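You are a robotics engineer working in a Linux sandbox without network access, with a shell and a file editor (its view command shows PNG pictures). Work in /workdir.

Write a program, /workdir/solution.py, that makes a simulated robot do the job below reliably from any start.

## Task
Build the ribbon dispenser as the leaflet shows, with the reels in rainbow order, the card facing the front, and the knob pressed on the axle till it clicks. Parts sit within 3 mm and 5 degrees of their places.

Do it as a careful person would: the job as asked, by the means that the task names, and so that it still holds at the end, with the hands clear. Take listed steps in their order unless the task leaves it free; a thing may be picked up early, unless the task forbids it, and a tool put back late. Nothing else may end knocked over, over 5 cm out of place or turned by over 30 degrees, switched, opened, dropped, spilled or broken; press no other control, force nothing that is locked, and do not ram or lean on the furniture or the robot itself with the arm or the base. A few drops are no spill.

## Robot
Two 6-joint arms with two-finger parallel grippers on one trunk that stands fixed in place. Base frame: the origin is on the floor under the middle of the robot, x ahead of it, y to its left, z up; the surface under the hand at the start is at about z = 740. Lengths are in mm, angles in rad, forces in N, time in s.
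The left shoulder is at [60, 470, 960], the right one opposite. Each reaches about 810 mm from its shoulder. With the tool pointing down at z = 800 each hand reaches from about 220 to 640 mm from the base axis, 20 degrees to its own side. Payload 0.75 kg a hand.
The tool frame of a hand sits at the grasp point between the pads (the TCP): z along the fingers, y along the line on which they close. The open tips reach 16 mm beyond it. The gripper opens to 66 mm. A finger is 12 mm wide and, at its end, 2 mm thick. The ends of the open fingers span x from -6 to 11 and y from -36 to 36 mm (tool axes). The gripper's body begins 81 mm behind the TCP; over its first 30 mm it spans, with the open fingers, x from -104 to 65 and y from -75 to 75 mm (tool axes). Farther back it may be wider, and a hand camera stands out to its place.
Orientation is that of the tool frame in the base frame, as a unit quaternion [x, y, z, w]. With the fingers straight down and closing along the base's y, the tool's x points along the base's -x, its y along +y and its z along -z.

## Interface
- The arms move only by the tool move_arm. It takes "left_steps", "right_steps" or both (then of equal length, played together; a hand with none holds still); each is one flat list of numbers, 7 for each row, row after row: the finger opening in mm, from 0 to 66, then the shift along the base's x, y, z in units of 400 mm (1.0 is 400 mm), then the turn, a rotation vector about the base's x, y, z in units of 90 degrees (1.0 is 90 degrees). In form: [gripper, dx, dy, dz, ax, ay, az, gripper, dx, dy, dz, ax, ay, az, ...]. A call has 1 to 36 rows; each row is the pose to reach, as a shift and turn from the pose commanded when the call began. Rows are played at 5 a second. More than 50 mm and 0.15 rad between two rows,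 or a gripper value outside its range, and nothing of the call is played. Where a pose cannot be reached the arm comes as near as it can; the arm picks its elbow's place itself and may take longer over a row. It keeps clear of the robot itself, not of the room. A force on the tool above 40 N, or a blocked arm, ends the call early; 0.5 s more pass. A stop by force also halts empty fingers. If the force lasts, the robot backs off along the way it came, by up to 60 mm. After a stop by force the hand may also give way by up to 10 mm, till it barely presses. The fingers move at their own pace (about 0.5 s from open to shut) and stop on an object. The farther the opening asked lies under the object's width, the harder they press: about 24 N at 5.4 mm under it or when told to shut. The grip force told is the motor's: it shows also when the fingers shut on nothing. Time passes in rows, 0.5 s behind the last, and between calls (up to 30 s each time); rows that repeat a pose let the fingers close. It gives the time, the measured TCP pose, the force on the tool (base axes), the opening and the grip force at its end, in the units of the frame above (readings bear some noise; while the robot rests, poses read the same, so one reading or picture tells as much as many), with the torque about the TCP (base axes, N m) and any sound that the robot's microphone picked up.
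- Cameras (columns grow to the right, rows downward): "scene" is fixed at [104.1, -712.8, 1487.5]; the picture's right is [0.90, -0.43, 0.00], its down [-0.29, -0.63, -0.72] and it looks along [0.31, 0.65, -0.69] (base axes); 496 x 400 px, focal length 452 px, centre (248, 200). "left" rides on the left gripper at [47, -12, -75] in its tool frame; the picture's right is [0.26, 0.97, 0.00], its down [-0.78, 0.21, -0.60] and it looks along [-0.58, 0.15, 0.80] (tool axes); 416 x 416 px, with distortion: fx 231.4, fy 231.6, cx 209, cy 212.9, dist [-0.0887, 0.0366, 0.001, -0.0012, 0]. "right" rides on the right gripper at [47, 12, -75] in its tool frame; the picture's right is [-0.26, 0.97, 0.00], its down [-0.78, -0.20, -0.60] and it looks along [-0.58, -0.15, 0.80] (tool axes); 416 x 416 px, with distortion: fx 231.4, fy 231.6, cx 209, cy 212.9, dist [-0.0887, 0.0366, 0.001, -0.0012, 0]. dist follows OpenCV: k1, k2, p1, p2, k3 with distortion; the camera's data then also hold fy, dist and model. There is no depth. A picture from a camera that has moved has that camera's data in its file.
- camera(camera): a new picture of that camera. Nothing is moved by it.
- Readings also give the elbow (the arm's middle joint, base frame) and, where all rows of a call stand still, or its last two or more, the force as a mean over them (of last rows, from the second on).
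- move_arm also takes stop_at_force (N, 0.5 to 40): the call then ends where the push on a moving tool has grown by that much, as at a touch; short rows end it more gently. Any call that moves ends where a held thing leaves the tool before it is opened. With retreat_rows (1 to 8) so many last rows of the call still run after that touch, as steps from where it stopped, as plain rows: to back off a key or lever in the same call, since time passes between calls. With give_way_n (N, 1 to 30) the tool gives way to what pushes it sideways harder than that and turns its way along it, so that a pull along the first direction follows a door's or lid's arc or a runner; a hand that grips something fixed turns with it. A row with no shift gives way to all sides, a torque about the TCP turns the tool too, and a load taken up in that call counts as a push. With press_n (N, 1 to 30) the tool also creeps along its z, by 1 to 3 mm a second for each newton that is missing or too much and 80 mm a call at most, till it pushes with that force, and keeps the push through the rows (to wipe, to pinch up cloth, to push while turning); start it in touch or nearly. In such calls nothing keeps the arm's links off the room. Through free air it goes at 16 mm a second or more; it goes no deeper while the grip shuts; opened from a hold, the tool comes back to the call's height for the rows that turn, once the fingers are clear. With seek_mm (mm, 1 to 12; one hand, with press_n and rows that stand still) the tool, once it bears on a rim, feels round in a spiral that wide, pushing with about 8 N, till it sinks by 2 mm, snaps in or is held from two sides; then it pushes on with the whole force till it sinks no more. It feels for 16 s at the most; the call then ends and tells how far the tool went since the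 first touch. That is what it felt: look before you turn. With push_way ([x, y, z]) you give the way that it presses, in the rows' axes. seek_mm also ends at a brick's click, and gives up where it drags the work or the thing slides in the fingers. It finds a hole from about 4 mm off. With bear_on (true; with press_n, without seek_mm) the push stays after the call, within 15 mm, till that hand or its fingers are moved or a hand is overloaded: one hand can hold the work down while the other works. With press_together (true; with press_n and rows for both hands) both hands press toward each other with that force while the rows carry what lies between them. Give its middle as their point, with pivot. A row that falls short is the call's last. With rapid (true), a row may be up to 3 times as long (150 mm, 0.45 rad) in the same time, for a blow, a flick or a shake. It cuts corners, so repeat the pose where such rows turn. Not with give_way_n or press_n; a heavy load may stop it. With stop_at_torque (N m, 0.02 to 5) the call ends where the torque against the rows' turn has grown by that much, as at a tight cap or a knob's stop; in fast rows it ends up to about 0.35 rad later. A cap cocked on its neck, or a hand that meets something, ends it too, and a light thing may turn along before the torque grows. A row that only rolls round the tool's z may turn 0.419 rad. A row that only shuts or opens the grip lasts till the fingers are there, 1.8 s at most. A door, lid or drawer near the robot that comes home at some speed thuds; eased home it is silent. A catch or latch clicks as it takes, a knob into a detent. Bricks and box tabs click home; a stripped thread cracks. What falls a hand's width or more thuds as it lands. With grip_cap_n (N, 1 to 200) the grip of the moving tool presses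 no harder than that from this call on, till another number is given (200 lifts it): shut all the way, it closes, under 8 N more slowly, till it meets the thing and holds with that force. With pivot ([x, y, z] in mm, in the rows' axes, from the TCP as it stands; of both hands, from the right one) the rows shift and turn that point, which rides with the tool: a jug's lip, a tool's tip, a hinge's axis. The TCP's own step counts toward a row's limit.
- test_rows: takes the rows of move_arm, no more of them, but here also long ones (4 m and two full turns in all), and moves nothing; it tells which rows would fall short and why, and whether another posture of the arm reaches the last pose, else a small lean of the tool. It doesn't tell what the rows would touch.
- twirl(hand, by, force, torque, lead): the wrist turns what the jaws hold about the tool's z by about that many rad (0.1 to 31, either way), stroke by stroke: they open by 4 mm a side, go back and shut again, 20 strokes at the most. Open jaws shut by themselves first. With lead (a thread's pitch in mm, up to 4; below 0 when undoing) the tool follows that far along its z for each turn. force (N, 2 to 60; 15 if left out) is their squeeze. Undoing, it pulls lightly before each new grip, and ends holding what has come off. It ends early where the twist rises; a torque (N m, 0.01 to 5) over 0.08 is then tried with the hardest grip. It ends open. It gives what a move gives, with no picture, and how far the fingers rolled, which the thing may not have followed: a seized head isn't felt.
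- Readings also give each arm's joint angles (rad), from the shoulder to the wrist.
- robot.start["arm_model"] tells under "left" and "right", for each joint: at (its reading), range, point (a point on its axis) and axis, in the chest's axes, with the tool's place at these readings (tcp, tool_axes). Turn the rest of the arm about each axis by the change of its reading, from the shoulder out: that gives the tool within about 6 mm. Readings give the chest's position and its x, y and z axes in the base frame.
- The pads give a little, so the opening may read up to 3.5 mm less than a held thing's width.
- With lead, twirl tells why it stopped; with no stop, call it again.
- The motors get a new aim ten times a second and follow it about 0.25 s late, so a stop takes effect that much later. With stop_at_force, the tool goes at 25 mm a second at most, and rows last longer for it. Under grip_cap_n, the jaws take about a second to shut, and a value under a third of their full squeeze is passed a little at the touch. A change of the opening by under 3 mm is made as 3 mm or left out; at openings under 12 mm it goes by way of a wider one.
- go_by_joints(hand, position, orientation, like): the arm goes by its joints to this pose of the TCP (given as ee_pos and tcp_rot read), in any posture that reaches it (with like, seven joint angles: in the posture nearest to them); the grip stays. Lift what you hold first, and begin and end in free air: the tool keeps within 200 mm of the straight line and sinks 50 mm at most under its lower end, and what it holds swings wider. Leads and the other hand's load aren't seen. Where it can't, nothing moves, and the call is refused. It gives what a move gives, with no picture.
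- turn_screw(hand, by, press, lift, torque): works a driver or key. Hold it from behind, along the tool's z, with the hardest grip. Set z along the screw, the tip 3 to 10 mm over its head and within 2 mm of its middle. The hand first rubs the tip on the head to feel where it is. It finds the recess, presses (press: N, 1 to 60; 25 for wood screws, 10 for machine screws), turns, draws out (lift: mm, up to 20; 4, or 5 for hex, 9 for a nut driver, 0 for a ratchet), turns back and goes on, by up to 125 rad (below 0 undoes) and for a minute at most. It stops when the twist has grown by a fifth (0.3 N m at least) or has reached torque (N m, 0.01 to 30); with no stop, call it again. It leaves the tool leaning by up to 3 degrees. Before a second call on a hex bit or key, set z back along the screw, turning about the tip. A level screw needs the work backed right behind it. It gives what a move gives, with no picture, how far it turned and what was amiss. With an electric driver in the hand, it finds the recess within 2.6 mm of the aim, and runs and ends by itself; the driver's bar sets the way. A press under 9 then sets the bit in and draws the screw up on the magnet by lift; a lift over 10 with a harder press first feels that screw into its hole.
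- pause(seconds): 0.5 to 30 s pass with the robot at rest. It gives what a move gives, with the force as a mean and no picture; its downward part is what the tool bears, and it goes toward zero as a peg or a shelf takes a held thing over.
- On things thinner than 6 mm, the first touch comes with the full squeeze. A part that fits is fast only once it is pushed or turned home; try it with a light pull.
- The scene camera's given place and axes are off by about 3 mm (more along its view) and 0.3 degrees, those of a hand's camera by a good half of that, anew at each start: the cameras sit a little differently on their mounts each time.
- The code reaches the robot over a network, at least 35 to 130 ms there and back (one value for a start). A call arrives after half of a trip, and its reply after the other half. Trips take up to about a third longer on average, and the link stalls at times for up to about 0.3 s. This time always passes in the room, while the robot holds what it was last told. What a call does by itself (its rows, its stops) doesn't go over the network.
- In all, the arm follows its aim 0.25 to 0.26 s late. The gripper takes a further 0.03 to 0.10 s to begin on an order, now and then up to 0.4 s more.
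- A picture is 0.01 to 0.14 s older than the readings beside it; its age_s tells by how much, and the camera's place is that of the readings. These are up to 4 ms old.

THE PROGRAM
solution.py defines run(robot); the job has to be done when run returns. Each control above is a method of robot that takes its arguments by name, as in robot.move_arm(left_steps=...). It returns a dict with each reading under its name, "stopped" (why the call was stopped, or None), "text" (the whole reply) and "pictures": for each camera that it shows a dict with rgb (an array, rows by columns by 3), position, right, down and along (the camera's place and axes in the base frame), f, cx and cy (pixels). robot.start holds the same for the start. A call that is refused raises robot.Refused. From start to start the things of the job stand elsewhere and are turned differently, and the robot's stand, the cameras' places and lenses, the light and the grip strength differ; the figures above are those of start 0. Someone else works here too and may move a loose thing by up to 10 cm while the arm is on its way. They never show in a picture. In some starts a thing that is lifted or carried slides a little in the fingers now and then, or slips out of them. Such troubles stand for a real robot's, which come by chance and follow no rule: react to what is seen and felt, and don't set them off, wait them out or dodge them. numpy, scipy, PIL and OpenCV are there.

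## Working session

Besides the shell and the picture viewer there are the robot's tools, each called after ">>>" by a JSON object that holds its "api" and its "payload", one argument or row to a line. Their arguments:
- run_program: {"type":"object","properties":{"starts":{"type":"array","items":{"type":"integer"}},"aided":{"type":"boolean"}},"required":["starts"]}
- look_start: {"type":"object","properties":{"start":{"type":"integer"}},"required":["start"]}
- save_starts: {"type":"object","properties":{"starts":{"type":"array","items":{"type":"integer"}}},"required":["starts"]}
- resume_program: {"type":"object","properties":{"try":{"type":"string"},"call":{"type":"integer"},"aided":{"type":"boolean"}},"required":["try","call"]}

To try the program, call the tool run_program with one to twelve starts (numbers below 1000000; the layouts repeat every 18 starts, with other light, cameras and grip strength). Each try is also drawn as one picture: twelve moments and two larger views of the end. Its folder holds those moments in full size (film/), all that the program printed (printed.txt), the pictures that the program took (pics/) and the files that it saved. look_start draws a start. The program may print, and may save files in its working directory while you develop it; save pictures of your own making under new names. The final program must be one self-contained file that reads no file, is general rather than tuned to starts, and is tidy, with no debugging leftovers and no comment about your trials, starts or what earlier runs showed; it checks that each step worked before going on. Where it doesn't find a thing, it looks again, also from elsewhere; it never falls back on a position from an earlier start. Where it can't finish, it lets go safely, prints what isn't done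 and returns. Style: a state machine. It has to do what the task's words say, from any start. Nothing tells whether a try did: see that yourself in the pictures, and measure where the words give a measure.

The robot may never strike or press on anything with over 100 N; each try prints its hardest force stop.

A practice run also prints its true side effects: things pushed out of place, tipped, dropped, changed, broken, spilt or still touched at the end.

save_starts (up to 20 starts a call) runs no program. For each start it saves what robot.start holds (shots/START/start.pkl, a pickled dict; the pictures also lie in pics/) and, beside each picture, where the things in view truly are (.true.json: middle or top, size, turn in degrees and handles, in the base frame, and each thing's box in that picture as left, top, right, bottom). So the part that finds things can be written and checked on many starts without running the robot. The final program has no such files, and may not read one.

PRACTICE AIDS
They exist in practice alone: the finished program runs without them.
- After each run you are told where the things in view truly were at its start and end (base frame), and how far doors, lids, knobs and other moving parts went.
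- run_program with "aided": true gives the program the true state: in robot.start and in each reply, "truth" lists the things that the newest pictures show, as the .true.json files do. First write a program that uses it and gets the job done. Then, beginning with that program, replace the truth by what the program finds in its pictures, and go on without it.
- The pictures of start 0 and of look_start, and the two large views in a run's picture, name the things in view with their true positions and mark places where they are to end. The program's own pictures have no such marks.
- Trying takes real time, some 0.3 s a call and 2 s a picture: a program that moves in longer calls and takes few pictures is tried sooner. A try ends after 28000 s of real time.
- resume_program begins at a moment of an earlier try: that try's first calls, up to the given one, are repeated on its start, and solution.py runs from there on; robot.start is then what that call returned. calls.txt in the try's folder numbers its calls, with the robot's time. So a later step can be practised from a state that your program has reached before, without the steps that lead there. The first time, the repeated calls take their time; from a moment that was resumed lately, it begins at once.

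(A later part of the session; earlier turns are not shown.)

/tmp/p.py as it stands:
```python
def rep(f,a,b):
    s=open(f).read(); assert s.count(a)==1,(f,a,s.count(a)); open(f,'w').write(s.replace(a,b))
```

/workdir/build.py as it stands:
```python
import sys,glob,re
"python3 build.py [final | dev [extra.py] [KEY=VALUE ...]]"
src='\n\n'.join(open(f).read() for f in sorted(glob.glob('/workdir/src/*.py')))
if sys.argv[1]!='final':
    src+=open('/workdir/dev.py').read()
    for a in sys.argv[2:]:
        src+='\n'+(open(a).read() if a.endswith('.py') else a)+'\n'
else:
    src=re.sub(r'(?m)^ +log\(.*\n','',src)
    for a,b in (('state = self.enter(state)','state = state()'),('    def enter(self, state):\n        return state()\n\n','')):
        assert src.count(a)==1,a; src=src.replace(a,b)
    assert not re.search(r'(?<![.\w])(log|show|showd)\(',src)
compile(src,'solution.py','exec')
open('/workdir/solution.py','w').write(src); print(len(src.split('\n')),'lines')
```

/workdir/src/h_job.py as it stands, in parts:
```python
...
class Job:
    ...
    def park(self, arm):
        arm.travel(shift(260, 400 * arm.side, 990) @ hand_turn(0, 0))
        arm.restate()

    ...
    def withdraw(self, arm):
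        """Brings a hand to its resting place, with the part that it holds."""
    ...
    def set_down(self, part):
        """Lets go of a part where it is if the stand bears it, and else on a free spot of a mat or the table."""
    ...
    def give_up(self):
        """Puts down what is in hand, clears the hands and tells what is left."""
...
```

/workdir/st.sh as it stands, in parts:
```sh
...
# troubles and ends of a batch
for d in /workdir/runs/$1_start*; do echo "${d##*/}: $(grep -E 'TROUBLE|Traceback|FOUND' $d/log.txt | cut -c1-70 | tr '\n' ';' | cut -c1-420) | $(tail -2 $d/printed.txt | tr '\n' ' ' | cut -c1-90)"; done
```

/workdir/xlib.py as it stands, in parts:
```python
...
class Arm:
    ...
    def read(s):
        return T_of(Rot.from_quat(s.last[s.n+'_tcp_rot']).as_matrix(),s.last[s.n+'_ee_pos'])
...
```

```bash
cd /workdir; cat src/f_plan.py
```

```text
# ---------------------------------------------------------------- where hands can reach

Grip = namedtuple('Grip', 'hold width tilt')    # the tilt is None if the part can't be put in with this grip


def hold_at(position, heading, tilt, back=0.0):
    """The hand's pose in a thing's frame, with its tips so far back from a position.  Angles are in degrees."""
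    return shift(*position) @ hand_turn(heading * DEG, tilt * DEG) @ shift(z=-back)


def leaning(side, angle=9.0, clear=2.3):
    """A divider's pose in its seat when it stands on one corner of its tab, so far clear of that end of the slot."""
    return shift(y=-clear * side) @ about(TAB_CORNER * (1, side, 1), X * -angle * DEG * side)


@dataclass
class Kind:
    """How the parts of one kind are handled."""
    shape: Shape
    width: float                    # between the fingers
    lift: float                     # how high it is carried over its place
    holds: dict                     # poses of the hand on it by tilt, the preferred tilt first
    mishaps: tuple                  # poses, from its seat, in which it may come to rest if it does not go in
    gate: float = 13.0              # the height over its seat where it begins to go in
    play: tuple = (1.2, 2.5)        # how far its bottom may be off there, along the stand's x and y
    slack: float = 6.0              # how far the fingers open to let it go
    falls: float = 3.0              # from so far over its seat it slides down by itself
    least: float = 0.55             # the share of its edges that must show for it to count as seated
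    drops: bool = False             # the fingers don't fit beside its seat, so it is let go at the gate
    spins: bool = False             # it is round about its x
    flips: bool = False             # it looks the same after half a turn about its z
    rolls: bool = False             # it may be put down with another tilt than it was taken with
    stations: tuple = (0,)          # where it has to go along its x, from its seat
    spares: tuple = ()              # other grips, for when it has fallen over

    @property
    def hold(self):
        return next(iter(self.holds.values()))[0]

    def like(self, T, other):
        """Of the poses that look the same as T, the one that is turned most like the other."""
        poses = [T, T @ turn(Z * np.pi)][:1 + self.flips]
        if self.spins:
            turns = [inv(P) @ other for P in poses]
            poses = [P @ turn(X * np.arctan2(R[2, 1] - R[1, 2], R[1, 1] + R[2, 2])) for P, R in zip(poses, turns)]
        return min(poses, key=lambda P: norm(difference(P, other)[:3]))

    def ease(self, side, T, hold, stations=(0,)):
        """The least margin of a hold on a part at T, lifted too, and at the stations along its x."""
        return np.min([margin(side, raised(T @ shift(x) @ hold, up)) for x in stations for up in (0, self.lift)], 0)

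    def takes(self, side, T):
        """The grips with which a part can be taken from T, each with its cost."""
        ranked = [(rank, Grip(hold, self.width, tilt), self.ease(side, T, hold))
                  for rank, (tilt, holds) in enumerate(self.holds.items()) for hold in holds]
        return [(rank - min(ease, 20) / 4, grip) for rank, grip, ease in ranked if ease > -8]

    def puts(self, tilts):
        """The holds with which a part can be put down that was taken with one of the tilts, each with its rank."""
        return [(rank, hold) for rank, (tilt, holds) in enumerate(self.holds.items()) for hold in holds
                if self.rolls or tilt in tilts]

    def best_put(self, side, seat, tilt):
        """The cost of putting a part in that was taken with a tilt, and the hold for it."""
        return min(((rank - min(self.ease(side, seat, hold, self.stations), 20) / 2, hold) for rank, hold in self.puts([tilt])),
                   key=lambda entry: entry[0])

    def grips(self):
        """All grips on a part that lies anyhow."""
        tilts = list(self.holds)[:1 if self.rolls else None]
        grips = [Grip(hold, self.width, tilt) for tilt in tilts for hold in self.holds[tilt]] + list(self.spares)
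        return [grip._replace(hold=turn(X * angle * DEG) @ grip.hold)
                for grip in grips for angle in range(0, 360, 15 if self.spins else 360)]


def holds(position, headings, tilts, back=0.0):
    return {tilt: [hold_at(position, heading, tilt, back) for heading in headings] for tilt in tilts}


def spares(position, headings, tilts, back, width):
    return tuple(Grip(hold_at(position, heading, tilt, back), width, None) for heading in headings for tilt in tilts)


REEL_RIMS = spares((0, 0, 0), (0, 180), range(60, 121, 15), -1, 51.5)
DIVIDER_RIMS = spares((0, 0, 2), (0, 180), range(-120, 121, 15), 3.5, 53.5)
DIVIDER_TABS = spares((0, 0, -13), (90, -90), (140, 180, 220), 0, 3)
BAR_SIDES = tuple(Grip(hold_at((x, 0, 5.5), heading, tilt), 12, tilt)
                  for x in range(-50, 51, 25) for heading in (0, 180) for tilt in (0, 10, 20, 30))
BAR_FACES = tuple(Grip(about(Z * 4, X * roll) @ shift(z=-2) @ grip.hold, 8, None) for grip in BAR_SIDES for roll in (-90 * DEG, 90 * DEG))
REEL_KIND = Kind(REEL, 14.1, 75, holds((0, 0, 0), (90, -90), (10, 20, 0, 30, -10, 40, -20), 16), (shift(z=9),),
                 spins=True, flips=True, rolls=True, spares=REEL_RIMS)
END_REEL_KIND = Kind(REEL, 14.1, 75, holds((0, 0, 0), (90, -90), (0, 10, 20, -10, 30, -20), 16), (shift(z=9),),
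                     20, (0.7, 2.5), drops=True, spins=True, flips=True, rolls=True, spares=REEL_RIMS)
DIVIDER_KIND = Kind(DIVIDER, 3, 85, holds((0, 0, 29), (90, -90), (10, 15, 5, 20, 0, 25, 30, -10, 35, 40, -20)),
                    (shift(z=8), leaning(1, 11, 1.5), leaning(-1, 11, 1.5)), 14, (1.2, 2.0), flips=True,
                    spares=DIVIDER_RIMS + DIVIDER_TABS)
AXLE_KIND = Kind(AXLE, 21.8, 30, holds((7, 0, -5), (180,), (25, 30, 20, 35, 40)), (shift(12),),
                 slack=14, least=0.45, spins=True, stations=(0, 255))
KNOB_KIND = Kind(KNOB, 22, 30, holds((-9.5, 0, -1), (0,), (40, 35, 30, 25, 20)), (shift(-7),),
                 slack=14, spins=True, stations=(0, -40))
BAR_KIND = Kind(BAR, 12, 65, holds((0, 0, 1.5), (180, 0), (10, 20, 0, 30)),
                (shift(z=11), *(about(X * s * PIN_X, Y * s * 0.055) for s in (-1, 1))), 15, (0.9, 1.1), 5,
                falls=6.5, least=0.8, flips=True, spares=BAR_SIDES + BAR_FACES)
CARD_KIND = Kind(CARD, 2, 70, holds((-4, 0, 15), (0,), (10, 20, 0, 30, 35)),
                 tuple(about(X * s * 27.5, Y * s * 0.13) for s in (-1, 1)), 11, (1.3, 0.8), 13, least=0.72)
BACKINGS, AXLE_PUSHES, KNOB_PUSHES = ([Grip(hold_at(position, heading, tilt), width, tilt) for tilt in KNOB_KIND.holds]
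                                      for position, heading, width in (((9.5, 0, -3), 180, AXLE_KIND.width),
                                                                       ((30, 0, 2), 180, 0), ((-32, 0, 2), 0, 0)))


def clearance(A, a, B, b):
    """How far apart the outlines of two shapes lie on the table."""
    gaps = []
    for T, inner, outer in ((inv(A) @ B, b, a), (inv(B) @ A, a, b)):
        corners = T[..., :2, :3] @ inner.corners.T + T[..., :2, 3:]
        gaps.append(np.maximum(corners.min(-1) - outer.high[:2], outer.low[:2] - corners.max(-1)).max(-1))
    return np.maximum(*gaps)


class Floor:
    """The free part of the table between the mats, where the stand may go."""

    def __init__(self, left_mat, right_mat):
        self.mats = (left_mat, LEFT_MAT), (right_mat, RIGHT_MAT)
        self.front = min(apply(T, shape.corners)[:, 0].min() for T, shape in self.mats)
        self.back = left_mat[0, 3] + 140

    def room(self, stands):
        xs = stands[..., 0, :3] @ STAND.corners.T + stands[..., 0, 3:]
        return np.min([xs.min(-1) - self.front, self.back - xs.max(-1)]
                      + [clearance(stands, STAND, T, shape) - 12 for T, shape in self.mats], 0)

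    def sample(self, count):
        sides = [T[1, 3] for T, _ in self.mats]
        states = RANDOM.uniform([self.front + 55, sides[1] + 200, -np.pi], [self.front + 230, sides[0] - 200, np.pi], (count, 3))
        return states[self.room(flat_pose(*states.T, HEIGHTS['stand'])) > 0]


PLATE_HOLDS = [hold_at((end * 100.3, AXLE_Y, 40), 90 + 90 * end, tilt) for end in (-1, 1) for tilt in (-15, 0, 15, 30)]


def plan_drag(floor, stand, steps, sides):
    """The arm's side, its hold and the way for a drag towards a pose that suits as many of the next steps as can be.

    A step gives its margin for each of many poses of the stand.
    """
    states = floor.sample(20000)
    stands = flat_pose(*states.T, HEIGHTS['stand'])
    least, worth, goals = np.full(len(states), 25.0), np.zeros(len(states)), np.arange(len(states))
    for k, step in enumerate(steps):
        margins = step(stands[goals])
        goals, margins = goals[margins > 5], margins[margins > 5]
        if not len(goals):
            break
        least[goals] = np.minimum(least[goals], margins)
        worth[goals] = 100 + 30 * k + 4 * least[goals]
    goals = np.argsort(-worth)[:min(400, np.count_nonzero(worth))]
    if not len(goals):
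        raise Trouble('the stand has no place where the hands reach it')

    def ways(origins, ends):
        d = ends - origins
        d[..., 2] = wrapped(d[..., 2])
        return d

    lever = np.array([1, 1, 150])
    cost = (norm(ways(states[:, None], states[goals]) * lever, axis=2) - worth[goals]).min(1)
    cost = np.where(worth > 0, -worth, cost + 150)
    here = np.array([stand[0, 3], stand[1, 3], yaw_of(stand)])
    d = ways(here, states)
    cost += 0.15 * norm(d * lever, axis=1)
    paths = flat_pose(*(here + d * np.linspace(0, 1, 13)[:, None, None]).transpose(2, 0, 1), HEIGHTS['stand'])
    free = floor.room(paths).min(0) >= min(0, floor.room(stand)) - 1
    paths, cost, d = paths[:, free], cost[free], d[free]
    best = None
    for side in sides:
        for hold in PLATE_HOLDS:
            if free.any() and min(margin(side, raised(stand @ hold, up)) for up in (0, 60)) > 0:
                ease = np.minimum(margin(side, paths @ hold).min(0), margin(side, raised(paths[-1] @ hold, 60)))
                joints = inverse(side, paths @ hold @ inv(TCP_TO_TIPS))[0]
                ease[np.abs(np.diff(joints, axis=0)).max((0, 2)) > 1] = -1
                total = np.where(ease > 0, cost - np.minimum(ease, 25), np.inf)
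                if np.isfinite(total.min()) and (best is None or total.min() < best[0]):
                    best = total.min(), side, hold, here + d[total.argmin()]
    if best is None:
        raise Trouble('no hand can take hold of the stand')
    return best[1:]


def plan_handover(side, at, kind):
    """Where a part goes that a hand has at a pose, to meet the other hand, and the grip with which that takes it."""
    places = np.tile(np.eye(4), (30000, 1, 1))
    places[:, :3, :3] = Rotation.from_quat(RANDOM.standard_normal((len(places), 4))).as_matrix()
    places[:, :3, 3] = RANDOM.uniform([330, -60, 900], [440, 60, 960], (len(places), 3))
    givers = places @ inv(at)
    places = places[(margin(side, givers) > 20) & (givers[:, 2, 2] < 0)]
    options = []
    for grip in kind.grips():
        gaps = norm(hand_balls(inv(at))[:, None] - hand_balls(grip.hold), axis=2) - HAND_BALLS[:, 3] - HAND_BALLS[:, 3:]
        if grip.width == kind.width and gaps.min() > 12:
            takers = places @ grip.hold
            some = places[np.minimum(margin(-side, takers), margin(-side, takers @ shift(z=-70))) > 20]
            givers, takers = some @ inv(at), some @ grip.hold
            costs = 60 * np.maximum(givers[:, 2, 2], takers[:, 2, 2]) - np.minimum(apart(side, givers, takers), 30)
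            if len(costs):
                extra = 200 if grip.tilt is None else list(kind.holds).index(grip.tilt)
                options.append((costs.min() + extra, some[costs.argmin()], grip))
    if not options:
        raise Trouble('the other hand has no way to take over')
    return min(options, key=lambda option: option[0])[1:]
```

```bash
cd /workdir; sed -n 1,400p src/h_job.py
```

```text
# ---------------------------------------------------------------- the job

OVER_STAND, PATIENCE = TABLE + 92, 7
ASIDES = [(0, 0), (0, -1.5), (0, 0), (2, -1), (-2, -1), (0, 2), (3, 0), (-3, 0), (0, -3), (0, 0)]
RAINBOW = {'red': (161, 51, 52), 'orange': (207, 115, 44), 'yellow': (224, 173, 60), 'green': (64, 102, 49),
           'teal': (66, 143, 140), 'blue': (56, 85, 145), 'purple': (104, 65, 123), 'pink': (190, 110, 130)}


def hues(colours):
    """Colours without their brightness, and without the cast that they have in common."""
    logs = np.log(np.array(colours, float) + 8)
    logs -= logs.mean(1, keepdims=True)
    return logs - logs.mean(0)


def viewpoint(arm, target, distance, heading, tilt):
    """The hand's pose that has the target in the half of the picture that the fingers leave free."""
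    T = hand_turn(heading * DEG, tilt * DEG)
    return shift(*(target - apply(T @ arm.mount, unit([0, -0.45, 1]) * distance))) @ T


class Job:
    """The state machine.  Each state is a method that returns the next one."""

    def __init__(self, robot):
        self.rig = Rig(robot)
        self.scene, self.survey = Scene(self.rig), self.rig.survey
        self.left, self.right = self.rig.arms
        self.todo, self.hold, self.berth, self.troubles = list(self.scene.parts), None, None, 0

    def run(self, state):
        while state:
            try:
                state = self.enter(state)
            except (Trouble, self.rig.robot.Refused) as trouble:
                print(f'Trouble: {trouble}.')
                log('TROUBLE', trouble)
                self.troubles += 1
                state = self.recover if self.troubles <= PATIENCE else self.give_up

    def enter(self, state):
        return state()

    @property
    def stand(self):
        return self.survey.place('stand')

    def park(self, arm):
        arm.travel(shift(260, 400 * arm.side, 990) @ hand_turn(0, 0))
        arm.restate()

    def use(self, arm):
        """Clears the other arm out of the way."""
        if arm.other.hand[1, 3] * arm.other.side < 380:
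            self.park(arm.other)
        return arm

    # ------------------------------------------------------------ looking

    def overviews(self, arm):
        for x, y, distance, heading, tilt in ((470, 170, 470, -15, 22), (480, 300, 430, 0, 22), (450, 30, 400, -35, 25),
                                              (540, 230, 380, -5, 30), (440, -60, 380, -45, 30)):
            target = np.array([x + 30 * (arm.side < 0), y * arm.side - 60 * (arm.side < 0), TABLE])
            yield viewpoint(arm, target, distance, heading * arm.side, tilt)

    def viewpoints(self, arm, target, distance):
        """Poses from which the arm can look at a target, the easiest first."""
        away = target - shoulder(arm.side)
        outward = np.arctan2(away[1], away[0]) / DEG
        views = [(abs(aside) / 3 + abs(tilt - 20), viewpoint(arm, target, distance, outward + aside, tilt))
                 for aside in range(-75, 76, 15) for tilt in range(0, 51, 10)]
        limit = self.survey.place('left mat')[0, 3] + 110
        return [T for _, T in sorted(views, key=lambda view: view[0])
                if margin(arm.side, T) > 10 and T[2, 3] > 860 and T[0, 3] < limit
                and not TRUNK.hides((T @ arm.mount)[:3, 3], np.array([[target[0] - 60, target[1], TABLE]]), 0)[0]]

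    def middle(self, name):
        return apply(self.survey.place(name), PLACES[name].middle)

    def round_about(self, arm, target, distance):
        """Three poses from which the arm sees a target from different sides."""
        views = self.viewpoints(arm, target, distance)
        chosen = views[:1]
        while 0 < len(chosen) < 3:
            chosen.append(max(views, key=lambda T: min(norm(offset(T, other)[:3]) for other in chosen)))
        return chosen

    def side_views(self, arm, part, target, hands=()):
        """Three poses, clear of the given hands, from which the arm sees a part at a target slantwise.

        What goes in front of the reels is best seen from the front.
        """
        middle, faces = apply(target, part.shape.middle), (target @ part.kind.hold)[:3, 1]
        best_way = Z / 2 + self.stand[:3, 1] / 3 * (part.seat[1, 3] < 0)

        def room(T):
            return min([100] + [apart(arm.side, T, hand) for hand in hands])

        def worth(T):
            sight = unit(middle - apply(T, arm.mount[:3, 3]))
            return room(T) / 300 + sight @ best_way - abs(abs(unit(sight * (1, 1, 0)) @ faces) - 0.78)

        views = [T for T in self.viewpoints(arm, middle + Z * 25, 300) if room(T) > 45]
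        return sorted(views, key=worth, reverse=True)[::min(len(views) // 3 + 1, 5)][:3]

    def see(self, arm, name):
        """Takes a picture and finds a place in it."""
        picture = arm.look()
        if not self.scene.locate(arm, picture, name):
            raise Trouble(f'the {name} is not where it was')
        return picture

    def look_around(self):
        for arm in self.rig.arms:
            self.park(arm)
        for arm in self.rig.arms:
            mat = arm.name + ' mat'
            for T in self.overviews(arm):
                arm.travel(T)
                picture = arm.look()
                for name in (mat, 'stand'):
                    if name not in self.scene.found:
                        self.scene.search(arm, picture, name)
                if mat in self.scene.found:
                    break
            else:
                raise Trouble(f'the {mat} was not found')
            self.park(arm)
        if 'stand' not in self.scene.found:
            self.find('stand')
        return self.calibrate

    def calibrate(self):
        """Looks at the mats and the stand from several sides, and tells the reels by their colours."""
        colours = {reel: [] for reel in self.scene.reels}
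        for arm in self.rig.arms:
            for name, distance in ((arm.name + ' mat', 280), ('stand', 260)):
                for T in self.round_about(arm, self.middle(name), distance):
                    arm.travel(T)
                    picture = arm.look()
                    if (self.scene.locate(arm, picture, name) or self.scene.search(arm, picture, name)) and name == 'left mat':
                        for reel in colours:
                            colours[reel] += self.scene.ribbon_colour(arm, picture, reel)
            self.park(arm)
        if not all(colours.values()):
            raise Trouble('not all reels were seen')
        seen = hues([np.median(samples, 0) for samples in colours.values()])
        order = linear_sum_assignment(norm(hues(list(RAINBOW.values()))[:, None] - seen, axis=2) ** 2)[1]
        reels = self.todo[:8] = [self.scene.reels[k] for k in order]
        for k, (colour, reel) in enumerate(zip(RAINBOW, reels)):
            reel.name, reel.seat = f'{colour} reel', shift(PITCH * (k - 3.5), AXLE_Y, AXLE_Z)
        reels[0].kind = reels[-1].kind = END_REEL_KIND
        return self.choose

    def find(self, name):
        """Looks for a place that may have been moved, from near by and then from afar."""
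        arms = [arm for arm in self.rig.arms if name in ('stand', arm.name + ' mat') and not self.tied(arm)]
        for arm in sorted(arms, key=lambda arm: len(arm.load)):
            near = self.round_about(arm, self.middle(name), 320) if name in self.scene.found else []
            for T in near + list(self.overviews(arm)):
                arm.travel(T)
                picture = arm.look()
                self.survey.loosen(name, 6, 2)
                if self.scene.locate(arm, picture, name) or self.scene.search(arm, picture, name):
                    return self.park(arm)
            self.park(arm)
        if arms:
            raise Trouble(f'the {name} was not found')

    # ------------------------------------------------------------ the order of work

    def ease(self, part):
        """The function that gives, for poses of the stand, the margin with which a part can be put in."""
        grips = [part.grip] if part.holder is part.arm else [grip for _, grip in part.kind.takes(part.arm.side, self.scene.pose(part))]
        if not grips:
            raise Trouble(f'the {part.name} is out of reach')
        holds = [hold for _, hold in part.kind.puts([grip.tilt for grip in grips])]

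        def margins(stands):
            best = np.max([part.kind.ease(part.arm.side, stands @ part.seat, hold, part.kind.stations) for hold in holds], 0)
            if part is self.scene.knob:
                return np.minimum(best, np.max([AXLE_KIND.ease(-1, stands @ self.scene.axle.seat, grip.hold) for grip in BACKINGS], 0))
            return best
        return margins

    def choose(self):
        if not self.todo:
            return self.finish
        part = self.todo[0]
        if part.holder is None:
            return self.seek
        if part.holder == 'stand' and part.kind.drops:
            return self.square
        if part.holder == 'stand' and part is self.scene.knob:
            return self.push_knob
        if part.holder is not part.arm:
            return self.take if self.captive(part) or self.ease(part)(self.stand) >= 0 else self.drag_stand
        if part.grip.tilt is None:
            return self.hand_over
        if self.ease(part)(self.stand) < -12 and not self.captive(part):
            return self.drag_stand
        self.hold = part.kind.best_put(part.arm.side, self.stand @ part.seat, part.grip.tilt)[1]
        return {self.scene.axle: self.thread, self.scene.knob: self.mount_knob}.get(part, self.put)

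    def drag_stand(self):
        """Drags the stand by an end plate to where the hands reach it."""
        floor = Floor(self.survey.place('left mat'), self.survey.place('right mat'))
        sides = [arm.side for arm in self.rig.arms if not len(arm.load)]
        side, hold, end = plan_drag(floor, self.stand, [self.ease(part) for part in self.todo], sides)
        arm = self.use(self.left if side > 0 else self.right)
        arm.opening = WIDE
        arm.travel(raised(self.stand @ hold, 100))
        for height in (60, 42):
            self.survey.loosen('stand', 2, 1)
            self.see(arm, 'stand')
            arm.glide(raised(self.stand @ hold, height))
        arm.lower(self.stand @ hold, 0, 7)
        arm.pinch(PLATE_WIDTH + 1.5, 'stand')
        self.survey.loosen('stand', 2, 2)
        self.scene.locate(arm, arm.look(), 'stand')
        grip, now = inv(self.stand) @ arm.hand, np.r_[self.stand[:2, 3], yaw_of(self.stand)]
        d = np.r_[end[:2] - now[:2], wrapped(end[2] - now[2])]
        try:
            for share in np.linspace(0, 1, int(norm(d * [1, 1, 150]) / 30) + 2):
                arm.glide(flat_pose(*(now + d * share), HEIGHTS['stand'] + 3) @ grip)
            arm.glide(flat_pose(*end, HEIGHTS['stand']) @ grip)
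        finally:
            self.survey.put('stand', arm.hand @ inv(grip), 4, 3)
        arm.grip(WIDE)
        arm.rise(12, 30, 60, 100)
        self.see(arm, 'stand')
        return self.choose

    # ------------------------------------------------------------ taking a part

    def reach_for(self, part, grip, slack=None):
        """Brings the open fingers down round a part.  To a stray part they go along their own line."""
        arm, stray = part.arm, part.holder is None
        along = (self.scene.pose(part) @ grip.hold)[:3, 2]
        slant = (along / along[2] - Z) * stray

        def goal(height=0):
            T = self.scene.pose(part)
            return shift(*(Z + slant) * height) @ (T if stray else flat_pose(T[0, 3], T[1, 3], yaw_of(T), T[2, 3])) @ grip.hold

        arm.opening = WIDE
        arm.travel(raised(goal(42), max(part.kind.lift, 60) - 42))
        for height in (42, 26):
            if not stray:
                self.survey.loosen(part.holder, *((4, 1) if height > 30 else (0.3, 0.1)))
            picture = arm.look() if stray else self.see(arm, part.holder)
            if not self.scene.inspect(arm, picture, part, spread(1.5, 1.5 + stray)):
                if part is self.todo[0] and (self.troubles > 1 or not self.captive(part)):
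                    self.scene.leave(part, None)
                raise Trouble(f'the {part.name} is not where it was')
            if height < 30 or slack:
                arm.opening = min(grip.width + (slack or 20), WIDE)
            arm.glide(goal(height))
        if not arm.lower(goal(), 0, 5, slant):
            raise Trouble(f'the fingers do not get round the {part.name}')

    def lift(self, part, grip):
        """Grips and lifts a part, and looks how it hangs in the fingers."""
        arm = part.arm
        arm.pinch(grip.width, part.name)
        self.scene.grasp(part, arm, grip)
        if not self.captive(part):
            arm.rise(10, 25, part.kind.lift)
        self.scene.inspect_held(arm, arm.look(), part, 1.5, 1)
        return self.choose

    def take(self):
        part = self.todo[0]
        kind, side = part.kind, self.use(part.arm).side
        takes = [(cost + kind.best_put(side, self.stand @ part.seat, grip.tilt)[0], grip)
                 for cost, grip in kind.takes(side, self.scene.pose(part))]
        if not takes:
            raise Trouble(f'the {part.name} is out of reach')
        grip = min(takes, key=lambda take: take[0])[1]
        self.reach_for(part, grip, kind.slack if part.holder == 'stand' else None)
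        return self.lift(part, grip)

    # ------------------------------------------------------------ a part that has gone astray

    def seek(self):
        """Looks for a part that has fallen or been moved, where it last was and then round about."""
        part = self.todo[0]
        last = apply(part.at, part.shape.middle)
        for aside in np.r_[[(0, 0)], circle(0, 0, 1.6 * SEEK_RADIUS, 6)]:
            spot, shots = np.r_[last[:2] + aside, TABLE + 20], []
            arm = self.use(self.left if spot[1] > 0 else self.right)
            for T in self.round_about(arm, spot, 260):
                arm.travel(T)
                picture = arm.look()
                for name in PLACES:
                    self.scene.locate(arm, picture, name)
                shots.append((arm.camera, picture))
            if self.scene.hunt(part, shots, spot):
                log('FOUND', show(part.at))
                return self.pick_up
        raise Trouble(f'the {part.name} was not found')

    def pick_up(self):
        """Picks up a stray part with a grip that has room, with one that does to put it in if there is any."""
        part, options = self.todo[0], []
        for arm in self.rig.arms if len(part.kind.stations) == 1 else [part.arm]:
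            for grip in part.kind.grips():
                T = part.at @ grip.hold
                ease = part.kind.ease(arm.side, part.at, grip.hold)
                if T[2, 2] < -0.6 and ease > -5:
                    cost = 70 * T[2, 2] + 40 * (grip.tilt is None) + 10 * (arm is not part.arm) - min(ease, 20)
                    cost += RANDOM.uniform(0, 2 + 10 * self.troubles)
                    for slack in (20, 8):
                        room = self.scene.room(*swept_by_hand(T, min(grip.width + slack, WIDE)))
                        if room > 0:
                            options.append((cost - 15 * min(room, 3) - slack / 2, arm, grip, slack))
        if not options:
            raise Trouble(f'no hand gets at the {part.name}')
        _, part.arm, grip, slack = min(options, key=lambda option: option[0])
        log('PICK', len(options), _, part.arm.name, grip.width, grip.tilt, slack, show(part.at @ grip.hold))
        self.use(part.arm)
        self.reach_for(part, grip, slack)
        return self.lift(part, grip)

    def hand_over(self):
        """Passes a part to the other hand, which takes it by its faces."""
        part = self.todo[0]
        giver, taker = part.arm, part.arm.other
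        place, grip = plan_handover(giver.side, part.at, part.kind)
        log('MEET', show(place), grip.tilt, show(place @ inv(part.at)), show(place @ grip.hold))

        def goal(back):
            return self.scene.pose(part) @ grip.hold @ shift(z=-back)

        self.park(giver)
        self.use(giver).travel(place @ inv(part.at))
        taker.opening = WIDE
        taker.travel(goal(70))
        try:
            for back, doubt in ((50, spread(5, 4)), (32, spread(1.5, 1.5))):
                taker.glide(goal(back))
                if not self.scene.inspect(taker, taker.look(), part, doubt):
                    raise Trouble(f'the {part.name} is not seen in the other hand')
            taker.opening = grip.width + 24
            for back in (30, 22, 15, 10, 6, 3, 0, 0):
                taker.glide(goal(back))
            taker.pinch(grip.width, part.name)
            self.scene.grasp(part, taker, grip)
        finally:
            free = part.arm.other
            free.grip(WIDE)
            start = free.hand
            for back in (10, 25, 70):
                free.glide(start @ shift(z=-back))
        self.scene.inspect_held(taker, taker.look(), part, 3, 2)
        self.park(giver)
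        self.park(taker)
        return self.choose

    # ------------------------------------------------------------ a part in the hand

    def post_witness(self, part, target):
        """Brings the other hand to where its camera sees from the side how a part hangs in the fingers."""
        arm, near = part.arm.other, part.arm.look()
        for T in self.side_views(arm, part, target, (part.arm.hand, self.carried_to(part, target))):
            if not arm.way_to(T):
                continue
            arm.travel(T)
            far = arm.look()
            self.survey.loosen('stand', 2, 1)
            if self.scene.locate(arm, far, 'stand') and self.scene.follow(part, near, far, SLID):
                return

    def watch(self, part, shifts=0.5, turns=0.3):
        """Has both cameras find the stand, which may have moved by so much, and the part in the hand."""
        self.survey.loosen('stand', shifts, turns)
        pictures = {arm: arm.look() for arm in (part.arm, part.arm.other)}
        if part.arm.empty:
            raise Trouble(f'the {part.name} is not in the hand')
        if not any([self.scene.locate(arm, picture, 'stand') for arm, picture in pictures.items()]):
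            self.survey.loosen('stand', 5, 2)
            if not any([self.scene.locate(arm, picture, 'stand') for arm, picture in pictures.items()]):
                raise Trouble('the stand is not where it was')
        self.scene.follow(part, *pictures.values(), STILL)

    def carried_to(self, part, target):
        """The pose of the hand that has the part at a target, held about as planned."""
        return part.kind.like(target, target @ self.hold @ part.at) @ inv(part.at)

    def miss(self, part, target):
        """How far each corner of the part's bottom lies from where it would at the target, along the stand's axes."""
        now = part.kind.like(self.scene.pose(part), target)
        feet = part.shape.corners[part.shape.corners[:, 2] == part.shape.low[2]]
        return (apply(now, feet) - apply(target, feet)) @ self.stand[:3, :3]

    def foot(self, part):
        return apply(self.scene.pose(part), part.shape.middle) + Z * (part.shape.low - part.shape.middle)

    # ------------------------------------------------------------ putting a part in from above
```

```bash
cd /workdir; sed -n 401,760p src/h_job.py
```

```text
    def lean(self, part):
        """The side to which a divider leans as it goes in, so that its tab enters corner first; 0 for other parts."""
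        if part.kind is not DIVIDER_KIND:
            return 0
        hands = {side: self.carried_to(part, self.stand @ part.seat @ leaning(side)) for side in (-1, 1)}
        return max(hands, key=lambda side: min(margin(part.arm.side, raised(hands[side], 70)), 20) - 10 * hands[side][2, 2])

    def centre(self, part, target):
        """Swings a part to hang right over the target.  True if it does."""
        for _ in range(5):
            miss = self.miss(part, target) * (1, 1, 0)
            log('GATE', part.name, self.miss(part, target).mean(0))
            if (np.abs(miss[:, :2]) < part.kind.play).all():
                return True
            foot, skew = self.foot(part), offset(part.arm.hand, self.carried_to(part, target))[2]
            part.arm.glide(swayed(about(foot, Z * skew) @ part.arm.hand, foot, self.stand[:3, :3] @ -miss.mean(0)))
        return False

    def sink(self, part, target, height):
        """Lowers a part to a height over the target.  Where it bears on a rim, the wrist rocks it.  True if it is down."""
        arm, goal = part.arm, self.carried_to(part, target)
        for reach in (0, 5, 9):
            if reach:
                sways = np.outer([0.5, 1, 0.5, 0, -0.5, -1, -0.5, 0, 0], reach * goal[:3, 1])
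                log('SWEEP', reach, self.miss(part, target).mean(0))
                arm.rock(raised(goal, arm.hand[2, 3] - goal[2, 3] - 3), self.foot(part), sways)
                log('SWEPT', self.miss(part, target).mean(0))
            arm.lower(goal, height)
            if arm.hand[2, 3] - goal[2, 3] < max(height, 0) + part.kind.falls:
                return True
        return False

    def slide_in(self, part, target, side):
        """Dips a leaning divider's low corner into the slot, slides it to the slot's end, and lowers the other corner."""
        arm, goal = part.arm, self.carried_to(part, target)
        corner = apply(target, TAB_CORNER * (1, side, 1))
        over = swayed(goal, corner, 6.5 * side * self.stand[:3, 1])
        drop = corner[2] - apply(over @ inv(goal), corner)[2]
        if not self.sink(part, target, 3 + drop / 2):
            return False
        log('SWAY', self.miss(part, target).mean(0))
        arm.glide(raised(over, arm.hand[2, 3] - goal[2, 3]))
        arm.lower(raised(over, drop), -3, 3)
        log('SWAYED', self.miss(part, target).mean(0))
        return arm.hand[2, 3] - over[2, 3] - drop < 3.5

    def put(self):
        part = self.todo[0]
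        arm, kind, side = part.arm, part.kind, self.lean(part)
        inward = -np.sign(part.seat[0, 3]) * kind.drops

        def target(height=0):
            return self.stand @ shift(inward * (0.1 + max(height - 22, 0) * 0.12)) @ part.seat @ leaning(side)

        def goal(height=0):
            return self.carried_to(part, target(height))

        self.use(arm).travel(raised(goal(kind.lift), kind.lift))
        for _ in range(4):
            self.post_witness(part, target())
            self.watch(part)
            arm.glide(raised(goal(kind.lift - 12), kind.lift - 12))
            for height, step in ((kind.gate + 26, 9), (kind.gate + 10, 5.5)):
                arm.lower(goal(height), height, step, self.stand[:3, 0] * inward * 0.12)
                self.watch(part)
            arm.lower(goal(), kind.gate)
            if self.centre(part, target()):
                if kind.drops or (self.slide_in(part, target(), side) if side else self.sink(part, target(), -1.5)):
                    log('DOWN', part.name, self.miss(part, target()).mean(0))
                    return self.let_go
            arm.rise(10, kind.lift - (arm.hand[2, 3] - goal()[2, 3]))
        raise Trouble(f'the {part.name} did not go in')

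    def square(self):
        """Squeezes an end reel that has stuck above its seat flat against the end plate, so that it drops in."""
        part = self.todo[0]
        arm, width = self.use(part.arm), part.kind.width + PLATE_OUT - PLATE_IN
        pair = shift(np.sign(part.seat[0, 3]) * (PLATE_OUT - width / 2), AXLE_Y, AXLE_Z + 10.5)
        hold = part.kind.best_put(arm.side, self.stand @ pair, 0)[1]
        arm.opening = WIDE
        arm.travel(raised(self.stand @ pair @ hold, 70))
        for height in (42, 24):
            self.survey.loosen('stand', 2, 1)
            self.see(arm, 'stand')
            arm.glide(raised(self.stand @ pair @ hold, height))
        arm.opening = width + 22
        arm.lower(self.stand @ pair @ hold, 0, 5)
        arm.grip(0, 4)
        part.at = part.seat
        self.draw_out(arm, 14)
        return self.confirm

    # ------------------------------------------------------------ the axle and its knob

    def tip(self):
        """Where the axle's tip is, from the mouth of the hole in the right end plate."""
        axle = self.scene.axle
        return apply(inv(self.stand @ axle.seat) @ self.scene.pose(axle), -X * AXLE_LENGTH)

    def captive(self, part):
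        """Whether a part can't be lifted: the axle once it is in the stand, the knob once it is on the axle."""
        if part is self.scene.knob:
            miss = self.miss(part, self.stand @ part.seat).mean(0)
            return miss[0] > -10 and norm(miss[1:]) < 20
        return part is self.scene.axle and self.tip()[0] < 0 and norm(self.tip()[1:]) < 20

    def tied(self, arm):
        return self.todo[0].holder is arm and self.captive(self.todo[0])

    def dock(self, part, end, mouth):
        """Brings an end of a part along the axle's line and a little past a mouth.  False if it does not come to the mouth.

        The shoulder sticks in short moves, so it is the wrist that keeps the end on the line.
        """
        arm, along = part.arm, self.stand[:3, 0] * part.arm.side

        def ahead(hand):
            way = apply(self.stand, mouth) - apply(hand @ part.at, end)
            return way @ along, way - along * (way @ along)

        for gap in (9, 7, 5.5, 4.5, 3.5, 3, 2.5, 2.5, 2.5, -1.5, -5):
            distance, aside = ahead(arm.hand)
            log('DOCK', gap, '%.1f' % distance, aside @ self.stand[:3, :3])
            if gap < 0 < distance and norm(aside) > 2.5:
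                return False
            if gap < 0 or distance > 4.5 or norm(aside) > 1:
                T = swayed(arm.hand, apply(arm.hand @ part.at, end), aside, along)
                arm.glide(shift(*along * (ahead(T)[0] - gap)) @ T)
        return True

    def thread(self):
        """Feeds the axle through the stand.  Where its tip catches, it is drawn back and aimed anew."""
        axle, arm = self.scene.axle, self.right

        def goal(depth, aside=(0, 0)):
            slope = np.cross(-X, np.r_[0, aside]) / max(depth, 60)
            return self.carried_to(axle, self.stand @ axle.seat @ turn(slope) @ shift(AXLE_LENGTH - depth))

        if not self.captive(axle):
            self.berth = self.stand
            self.use(arm).travel(raised(goal(-31), 60))
        self.post_witness(axle, self.stand @ axle.seat @ shift(70))
        self.watch(axle, 2, 1)
        if not self.captive(axle):
            arm.lower(goal(-31), 0, 12)
            arm.glide(goal(-20))
            self.watch(axle)
        for aside in ASIDES:
            while -self.tip()[0] < AXLE_LENGTH - 4:
                if norm(offset(self.berth, self.stand)[3:]) > 80:
                    raise Trouble('the axle pushes the stand along')
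                if self.tip()[0] < 0:
                    depths = np.minimum(np.array([6, 12, 18]) - self.tip()[0], AXLE_LENGTH + 2)
                elif self.dock(axle, -X * AXLE_LENGTH, axle.seat[:3, 3]):
                    depths = [9]
                else:
                    raise Trouble('the axle does not come to its hole')
                for depth in depths:
                    arm.glide(goal(depth, aside))
                self.watch(axle, 4, 1.5)
                log('TIP', depths[-1], self.tip(), 'stand', show(self.stand))
                if norm(self.tip()[1:]) > 15:
                    raise Trouble('the axle is astray')
                if -self.tip()[0] < depths[-1] - 6:
                    break
            else:
                return self.let_go
            arm.glide(goal(-self.tip()[0] - 12))
            self.watch(axle, 4, 1.5)
        raise Trouble('the axle does not go through')

    def reach_end(self, part, grips):
        """Brings a hand to the head of the axle or to the knob on it, with the first grip that is in easy reach."""
        self.reach_for(part, max(grips, key=lambda grip: min(part.kind.ease(part.arm.side, self.stand @ part.seat, grip.hold), 20)))

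    def mount_knob(self):
        """Holds the axle by its head, and sets the knob on its tip."""
        knob, axle, left = self.scene.knob, self.scene.axle, self.left

        def target(gap):
            return self.stand @ knob.seat @ shift(-gap)

        def goal(gap):
            return self.carried_to(knob, target(gap))

        self.use(left).travel(raised(goal(34), 38))
        self.post_witness(knob, raised(target(34), 20))
        self.watch(knob, 2, 1)
        self.park(self.right)
        self.reach_end(axle, BACKINGS)
        self.right.pinch(AXLE_KIND.width, axle.name)
        self.watch(knob, 2, 1)
        left.lower(goal(26), 0, 6, self.stand[:3, 0] * -0.2)
        self.watch(knob)
        if self.dock(knob, np.zeros(3), apply(axle.seat, -X * AXLE_LENGTH)):
            for gap in (6, 4):
                left.glide(raised(goal(gap), 0.5))
                log('TIP', self.miss(knob, target(0)).mean(0), 'right', apply(inv(self.stand), self.right.hand[:3, 3]))
        if not self.captive(knob):
            raise Trouble('the knob does not go on the axle')
        return self.press

    def push_knob(self):
        """Sets shut fingers behind the axle and behind a knob that sits loosely on it.  They can't slip as a grip may."""
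        for part, grips in ((self.scene.knob, KNOB_PUSHES), (self.scene.axle, AXLE_PUSHES)):
            self.reach_end(part, grips)
            part.arm.grip(0)
        return self.press

    def press(self):
        """Presses the hands together, harder and harder till the knob clicks, and keeps them on the axle's line."""
        arms, along, clicks = self.rig.arms, self.stand[:3, 0], self.rig.clicks
        readings, commands = ({arm: getattr(arm, name) for arm in arms} for name in ('reading', 'command'))
        for force in np.r_[8, 8:24:3, 24:35 if self.left.empty else 30]:
            paths = {}
            for arm in arms:
                astray = offset(arm.reading, readings[arm])
                advance = np.clip((force + arm.force @ along * arm.side) * 0.4, 0, 4) * (norm(arm.force) < 35)
                astray[3:] += along * (advance * arm.side / 0.7 - astray[3:] @ along)
                paths[arm] = [moved(arm.command, astray * 0.7)] * 3
            whole = self.rig.play(paths)
            log('TIP', force, self.miss(self.scene.knob, self.stand @ self.scene.knob.seat).mean(0), 'right', apply(inv(self.stand), self.right.hand[:3, 3]), self.left.force @ self.stand[:3, :3], self.right.force @ self.stand[:3, :3], [showd(offset(readings[arm], arm.reading))[-18:] for arm in arms], [offset(commands[arm], arm.command)[3:] @ self.stand[:3, :3] for arm in arms])
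            if not whole or self.rig.clicks > clicks:
                break
        if whole:
            eased = {arm: shift(*offset(readings[arm], arm.reading)[3:] - 2 * arm.side * along) @ commands[arm] for arm in arms}
            self.rig.play({arm: [between(arm.command, eased[arm], share) for share in (0.3, 0.6, 0.8, 1, 1)] for arm in arms})
        log('TIP eased', self.miss(self.scene.knob, self.stand @ self.scene.knob.seat).mean(0), 'right', apply(inv(self.stand), self.right.hand[:3, 3]), self.left.force @ self.stand[:3, :3], self.right.force @ self.stand[:3, :3])
        for arm in arms:
            arm.learn(1)
        if self.rig.clicks == clicks:
            start = self.left.hand
            for _ in range(4):
                if offset(self.left.hand, start)[3:] @ along < 1.5:
                    self.left.glide(shift(*-3 * along) @ start)
            raise Trouble('the knob did not click')
        self.scene.axle.at = self.scene.axle.seat
        self.survey.loosen('stand', 5, 2)
        self.draw_out(self.right, AXLE_KIND.slack)
        return self.let_go

    # ------------------------------------------------------------ after a part is in

    def draw_out(self, arm, slack):
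        """Opens the fingers a little, and lifts them clear of the stand."""
        arm.grip(min(arm.width + slack, WIDE))
        arm.rise(10, max(22, OVER_STAND - arm.hand[2, 3]))
        arm.opening = WIDE
        arm.rise(50)

    def let_go(self):
        part = self.todo[0]
        part.holder, part.at = 'stand', part.kind.like(part.seat, inv(self.stand) @ self.scene.pose(part))
        self.draw_out(part.arm, part.kind.slack)
        return self.confirm

    def confirm(self):
        """Looks whether the part has come to rest in its seat or otherwise.  If otherwise, it is put in again."""
        part = self.todo[0]
        rests = [part.at] + [part.seat @ T for T in part.kind.mishaps]
        scores, mean, shows = [], np.zeros(len(rests)), np.zeros(len(rests), bool)
        self.survey.loosen('stand', 3, 1)
        for view in [None] + self.side_views(part.arm, part, self.stand @ part.seat):
            arm = part.arm.other if view is None else self.use(part.arm)
            if view is not None:
                arm.travel(view)
            picture = arm.look()
            if self.scene.locate(arm, picture, 'stand'):
                scores += self.scene.compare(arm, picture, part, rests)
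            if scores:
                mean, shows = np.mean(scores, 0), np.max(scores, 0) > part.kind.least
            log('SEATED', part.name, arm.name, (np.array(scores[-1:]) * 100).astype(int))
            if shows[0] and mean[0] > max(0.6, mean[1:].max() + 0.08):
                break
        if not shows[0] or mean[0] < mean.max() - 0.05:
            part.at = rests[mean.argmax()]
            if not shows.any() and not self.captive(part):
                self.scene.leave(part, None)
            raise Trouble(f'the {part.name} does not sit right')
        self.todo.pop(0)
        self.troubles = 0
        return self.choose

    def finish(self):
        for arm in self.rig.arms:
            self.park(arm)
        print('The dispenser is built.')

    # ------------------------------------------------------------ trouble

    def withdraw(self, arm):
        """Brings a hand to its resting place, with the part that it holds."""
        part = self.todo[0]
        if part.holder is arm and part is self.scene.knob and self.captive(part):
            part.holder, part.at = 'stand', part.seat @ shift(-5)
        elif part.holder is arm and arm.empty:
            self.scene.leave(part, 'stand' if self.captive(part) else None)
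        if self.tied(arm):
            return
        if part.holder is not arm:
            if arm.hand[2, 3] < OVER_STAND + 20:
                self.draw_out(arm, 6 if part is not self.scene.knob else KNOB_KIND.slack)
            arm.opening = WIDE
        elif arm.hand[2, 3] < OVER_STAND + 50:
            if part is self.scene.knob and norm(self.miss(part, self.stand @ part.seat).mean(0)) < 25:
                arm.glide(self.carried_to(part, self.stand @ part.seat @ shift(-30)))
            arm.rise(10, OVER_STAND + 60 - arm.hand[2, 3])
        self.park(arm)

    def recover(self):
        """Draws the hands back, and looks for the stand and the mats anew."""
        for arm in self.rig.arms:
            self.withdraw(arm)
        part = self.todo[0]
        if part.seat is None:
            return self.look_around
        if self.troubles > 2 and part.holder is not part.arm and not self.captive(part):
            self.scene.leave(part, None)
        for name in PLACES:
            self.find(name)
        return self.choose

    def set_down(self, part):
        """Lets go of a part where it is if the stand bears it, and else on a free spot of a mat or the table."""
        arm = part.arm
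        if not self.captive(part):
            points = apply(arm.hand @ part.at, part.shape.points[::5])
            moves = [shift(x - arm.hand[0, 3], y * arm.side - arm.hand[1, 3], TABLE + MAT_TOP - points[:, 2].min())
                     for x in range(340, 500, 20) for y in range(-60, 440, 20)]
            goal = max(moves, key=lambda T: min(margin(arm.side, T @ arm.hand), self.scene.room(apply(T, points) + Z * 20))) @ arm.hand
            self.use(arm).travel(raised(goal, 60))
            arm.lower(goal, -MAT_TOP, 5)
        self.scene.leave(part, None)
        self.draw_out(arm, part.kind.slack)

    def give_up(self):
        """Puts down what is in hand, clears the hands and tells what is left."""
        part = self.todo[0]
        for arm in self.rig.arms:
            try:
                self.withdraw(arm)
                if part.holder is arm:
                    self.set_down(part)
                    self.park(arm)
            except (Trouble, self.rig.robot.Refused) as trouble:
                print(f'The {arm.name} hand is not clear: {trouble}.')
        print('Not done:', ', '.join(part.name for part in self.todo) + '.')


def run(robot):
    job = Job(robot)
    job.run(job.look_around)
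```

```bash
cd /workdir; grep -h -H "Trouble" runs/0{33,35,37,44,50,54,56,57}_*/printed.txt | sed 's/runs\///; s/\/printed.txt//; s/Trouble: //' | awk -F: '{a[$1]=a[$1] " |" $2} END{for(k in a) print k, a[k]}' | sort | cut -c1-230; cat dev.py | head -150 | grep -n "give_up\|finish"
```

```text
033_start19  |the axle does not sit right. |the axle is not where it was. |the axle is not where it was. |the axle is not where it was. |the axle is not where it was. |the axle is not where it was.
033_start20  |the left arm was stopped.
033_start21  |the right arm was stopped on its way.
033_start22  |the left arm was stopped. |the orange reel is not where it was. |the orange reel is not where it was. |the orange reel is not where it was. |the orange reel is not where it was. |the orange reel is not where it was.
035_start23  |the card is not where it was. |the card was missed. |the card was missed. |the card was missed. |the card was missed. |the card was missed.
035_start24  |the left arm was stopped. |the orange reel is not where it was. |the orange reel is not where it was. |the orange reel is not where it was. |the orange reel is not where it was. |the orange reel is not where it was.
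035_start27  |the divider 1 is not where it was. |the divider 1 is not where it was. |the divider 1 is not where it was. |the knob did not click. |the knob did not click. |the knob did not click. |the knob did not click. |the knob
035_start29  |the card does not sit right.
037_start31  |the axle does not go through. |the axle does not go through. |the axle does not go through.
037_start33  |the left arm was stopped.
037_start34  |the pink reel does not sit right. |the fingers do not get round the pink reel. |the fingers do not get round the pink reel. |the fingers do not get round the pink reel. |the fingers do not get round the pink reel. |t
037_start36  |the knob did not click. |the knob is not where it was. |the knob is not where it was. |the knob did not click. |the knob is not where it was. |no hand gets at the knob.
037_start38  |the axle is astray.
037_start41  |the axle does not come to its hole.
044_start47  |the pink reel does not sit right. |the knob did not click.
044_start48  |the knob did not click. |the knob is not where it was. |the knob is not where it was. |no hand gets at the knob. |no hand gets at the knob. |the knob is not where it was.
044_start51  |the axle does not come to its hole. |the stand is not where it was. |the guide bar does not sit right. |the guide bar was missed. |the guide bar was missed. |the fingers do not get round the guide bar. |the guide bar
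044_start54  |the left arm was stopped on its way. |the pink reel is not where it was. |the guide bar did not go in.
054_start67  |the knob does not go on the axle.
054_start68  |the left mat is not where it was.
054_start71  |the left mat is not where it was. |the card does not sit right. |no hand gets at the card. |no hand gets at the card. |no hand gets at the card. |no hand gets at the card. |no hand gets at the card. |no hand gets at 
054_start75  |not all reels were seen. |the fingers do not get round the blue reel.
054_start76  |the fingers do not get round the orange reel.
054_start78  |the pink reel does not sit right.
056_start75  |the knob does not go on the axle.
056_start82  |the fingers do not get round the yellow reel.
057_start84  |the knob did not click.
057_start87  |the fingers do not get round the yellow reel.
```

```bash
cd /workdir/src; python3 - <<'E'
exec(open('/tmp/p.py').read())
rep('h_job.py','''    def finish(self):
        for arm in self.rig.arms:
            self.park(arm)
        print('The dispenser is built.')

''','')
rep('h_job.py','''    def give_up(self):
        """Puts down what is in hand, clears the hands and tells what is left."""
        part = self.todo[0]
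        for arm in self.rig.arms:
            try:
                self.withdraw(arm)
                if part.holder is arm:
                    self.set_down(part)
                    self.park(arm)
            except (Trouble, self.rig.robot.Refused) as trouble:
                print(f'The {arm.name} hand is not clear: {trouble}.')
        print('Not done:', ', '.join(part.name for part in self.todo) + '.')
''','''    # ------------------------------------------------------------ the end

    def finish(self):
        """Puts down what is still in hand, clears the hands and tells what is left to do."""
        for arm in self.rig.arms:
            try:
                if self.todo:
                    self.withdraw(arm)
                    if self.todo[0].holder is arm:
                        self.set_down(self.todo[0])
                self.park(arm)
            except (Trouble, self.rig.robot.Refused) as trouble:
                print(f'The {arm.name} hand is not clear: {trouble}.')
        left = ', '.join(part.name for part in self.todo)
        print(f'Not done: {left}.' if left else 'The dispenser is built.')
''')
rep('h_job.py','else self.give_up','else self.finish')
E
cd ..; grep -n "give_up" -r src dev.py; python3 - <<'E'
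s=open('/workdir/build.py').read()
s=s.replace("compile(src,","src=re.sub(r'\\n{4,}','\\n\\n\\n',src).rstrip('\\n')+'\\n'\ncompile(src,")
open('/workdir/build.py','w').write(s)
E
python3 build.py final; tail -45 solution.py; awk 'length>135' solution.py | wc -l; grep -n "open(\|import \|print(" solution.py
python3 - <<'E'
# names that are defined and never used, or used and never defined
import ast,builtins,re,collections
src=open('/workdir/solution.py').read(); t=ast.parse(src)
words=collections.Counter(re.findall(r'[A-Za-z_]\w*',src))
defs=set()
for n in ast.walk(t):
    if isinstance(n,(ast.FunctionDef,ast.ClassDef)): defs.add(n.name)
    elif isinstance(n,ast.Name) and isinstance(n.ctx,ast.Store): defs.add(n.id)
    elif isinstance(n,ast.arg): defs.add(n.arg)
    elif isinstance(n,ast.alias): defs.add(n.asname or n.name)
    elif isinstance(n,ast.ExceptHandler) and n.name: defs.add(n.name)
print('once:',[d for d in defs if words[d]==1])
print('undefined:',{n.id for n in ast.walk(t) if isinstance(n,ast.Name) and n.id not in defs and not hasattr(builtins,n.id)})
for f in ast.walk(t):
    if isinstance(f,ast.FunctionDef):
        st={n.id for n in ast.walk(f) if isinstance(n,ast.Name) and isinstance(n.ctx,ast.Store)}
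        ld={n.id for n in ast.walk(f) if isinstance(n,ast.Name) and isinstance(n.ctx,ast.Load)}
        if st-ld-{'_'}: print('unused local',f.name,st-ld-{'_'})
E
```

```text
2045 lines
        """Draws the hands back, and looks for the stand and the mats anew."""
        for arm in self.rig.arms:
            self.withdraw(arm)
        part = self.todo[0]
        if part.seat is None:
            return self.look_around
        if self.troubles > 2 and part.holder is not part.arm and not self.captive(part):
            self.scene.leave(part, None)
        for name in PLACES:
            self.find(name)
        return self.choose

    def set_down(self, part):
        """Lets go of a part where it is if the stand bears it, and else on a free spot of a mat or the table."""
        arm = part.arm
        if not self.captive(part):
            points = apply(arm.hand @ part.at, part.shape.points[::5])
            moves = [shift(x - arm.hand[0, 3], y * arm.side - arm.hand[1, 3], TABLE + MAT_TOP - points[:, 2].min())
                     for x in range(340, 500, 20) for y in range(-60, 440, 20)]
            goal = max(moves, key=lambda T: min(margin(arm.side, T @ arm.hand), self.scene.room(apply(T, points) + Z * 20))) @ arm.hand
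            self.use(arm).travel(raised(goal, 60))
            arm.lower(goal, -MAT_TOP, 5)
        self.scene.leave(part, None)
        self.draw_out(arm, part.kind.slack)

    # ------------------------------------------------------------ the end

    def finish(self):
        """Puts down what is still in hand, clears the hands and tells what is left to do."""
        for arm in self.rig.arms:
            try:
                if self.todo:
                    self.withdraw(arm)
                    if self.todo[0].holder is arm:
                        self.set_down(self.todo[0])
                self.park(arm)
            except (Trouble, self.rig.robot.Refused) as trouble:
                print(f'The {arm.name} hand is not clear: {trouble}.')
        left = ', '.join(part.name for part in self.todo)
        print(f'Not done: {left}.' if left else 'The dispenser is built.')


def run(robot):
    job = Job(robot)
    job.run(job.look_around)
1
7:from collections import namedtuple
8:from dataclasses import dataclass
10:import cv2
11:import numpy as np
12:from numpy.linalg import inv, norm
13:from scipy.optimize import linear_sum_assignment
14:from scipy.spatial import cKDTree
15:from scipy.spatial.transform import Rotation
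1349:                print(f'Trouble: {trouble}.')
2037:                print(f'The {arm.name} hand is not clear: {trouble}.')
2039:        print(f'Not done: {left}.' if left else 'The dispenser is built.')
once: []
undefined: set()
```

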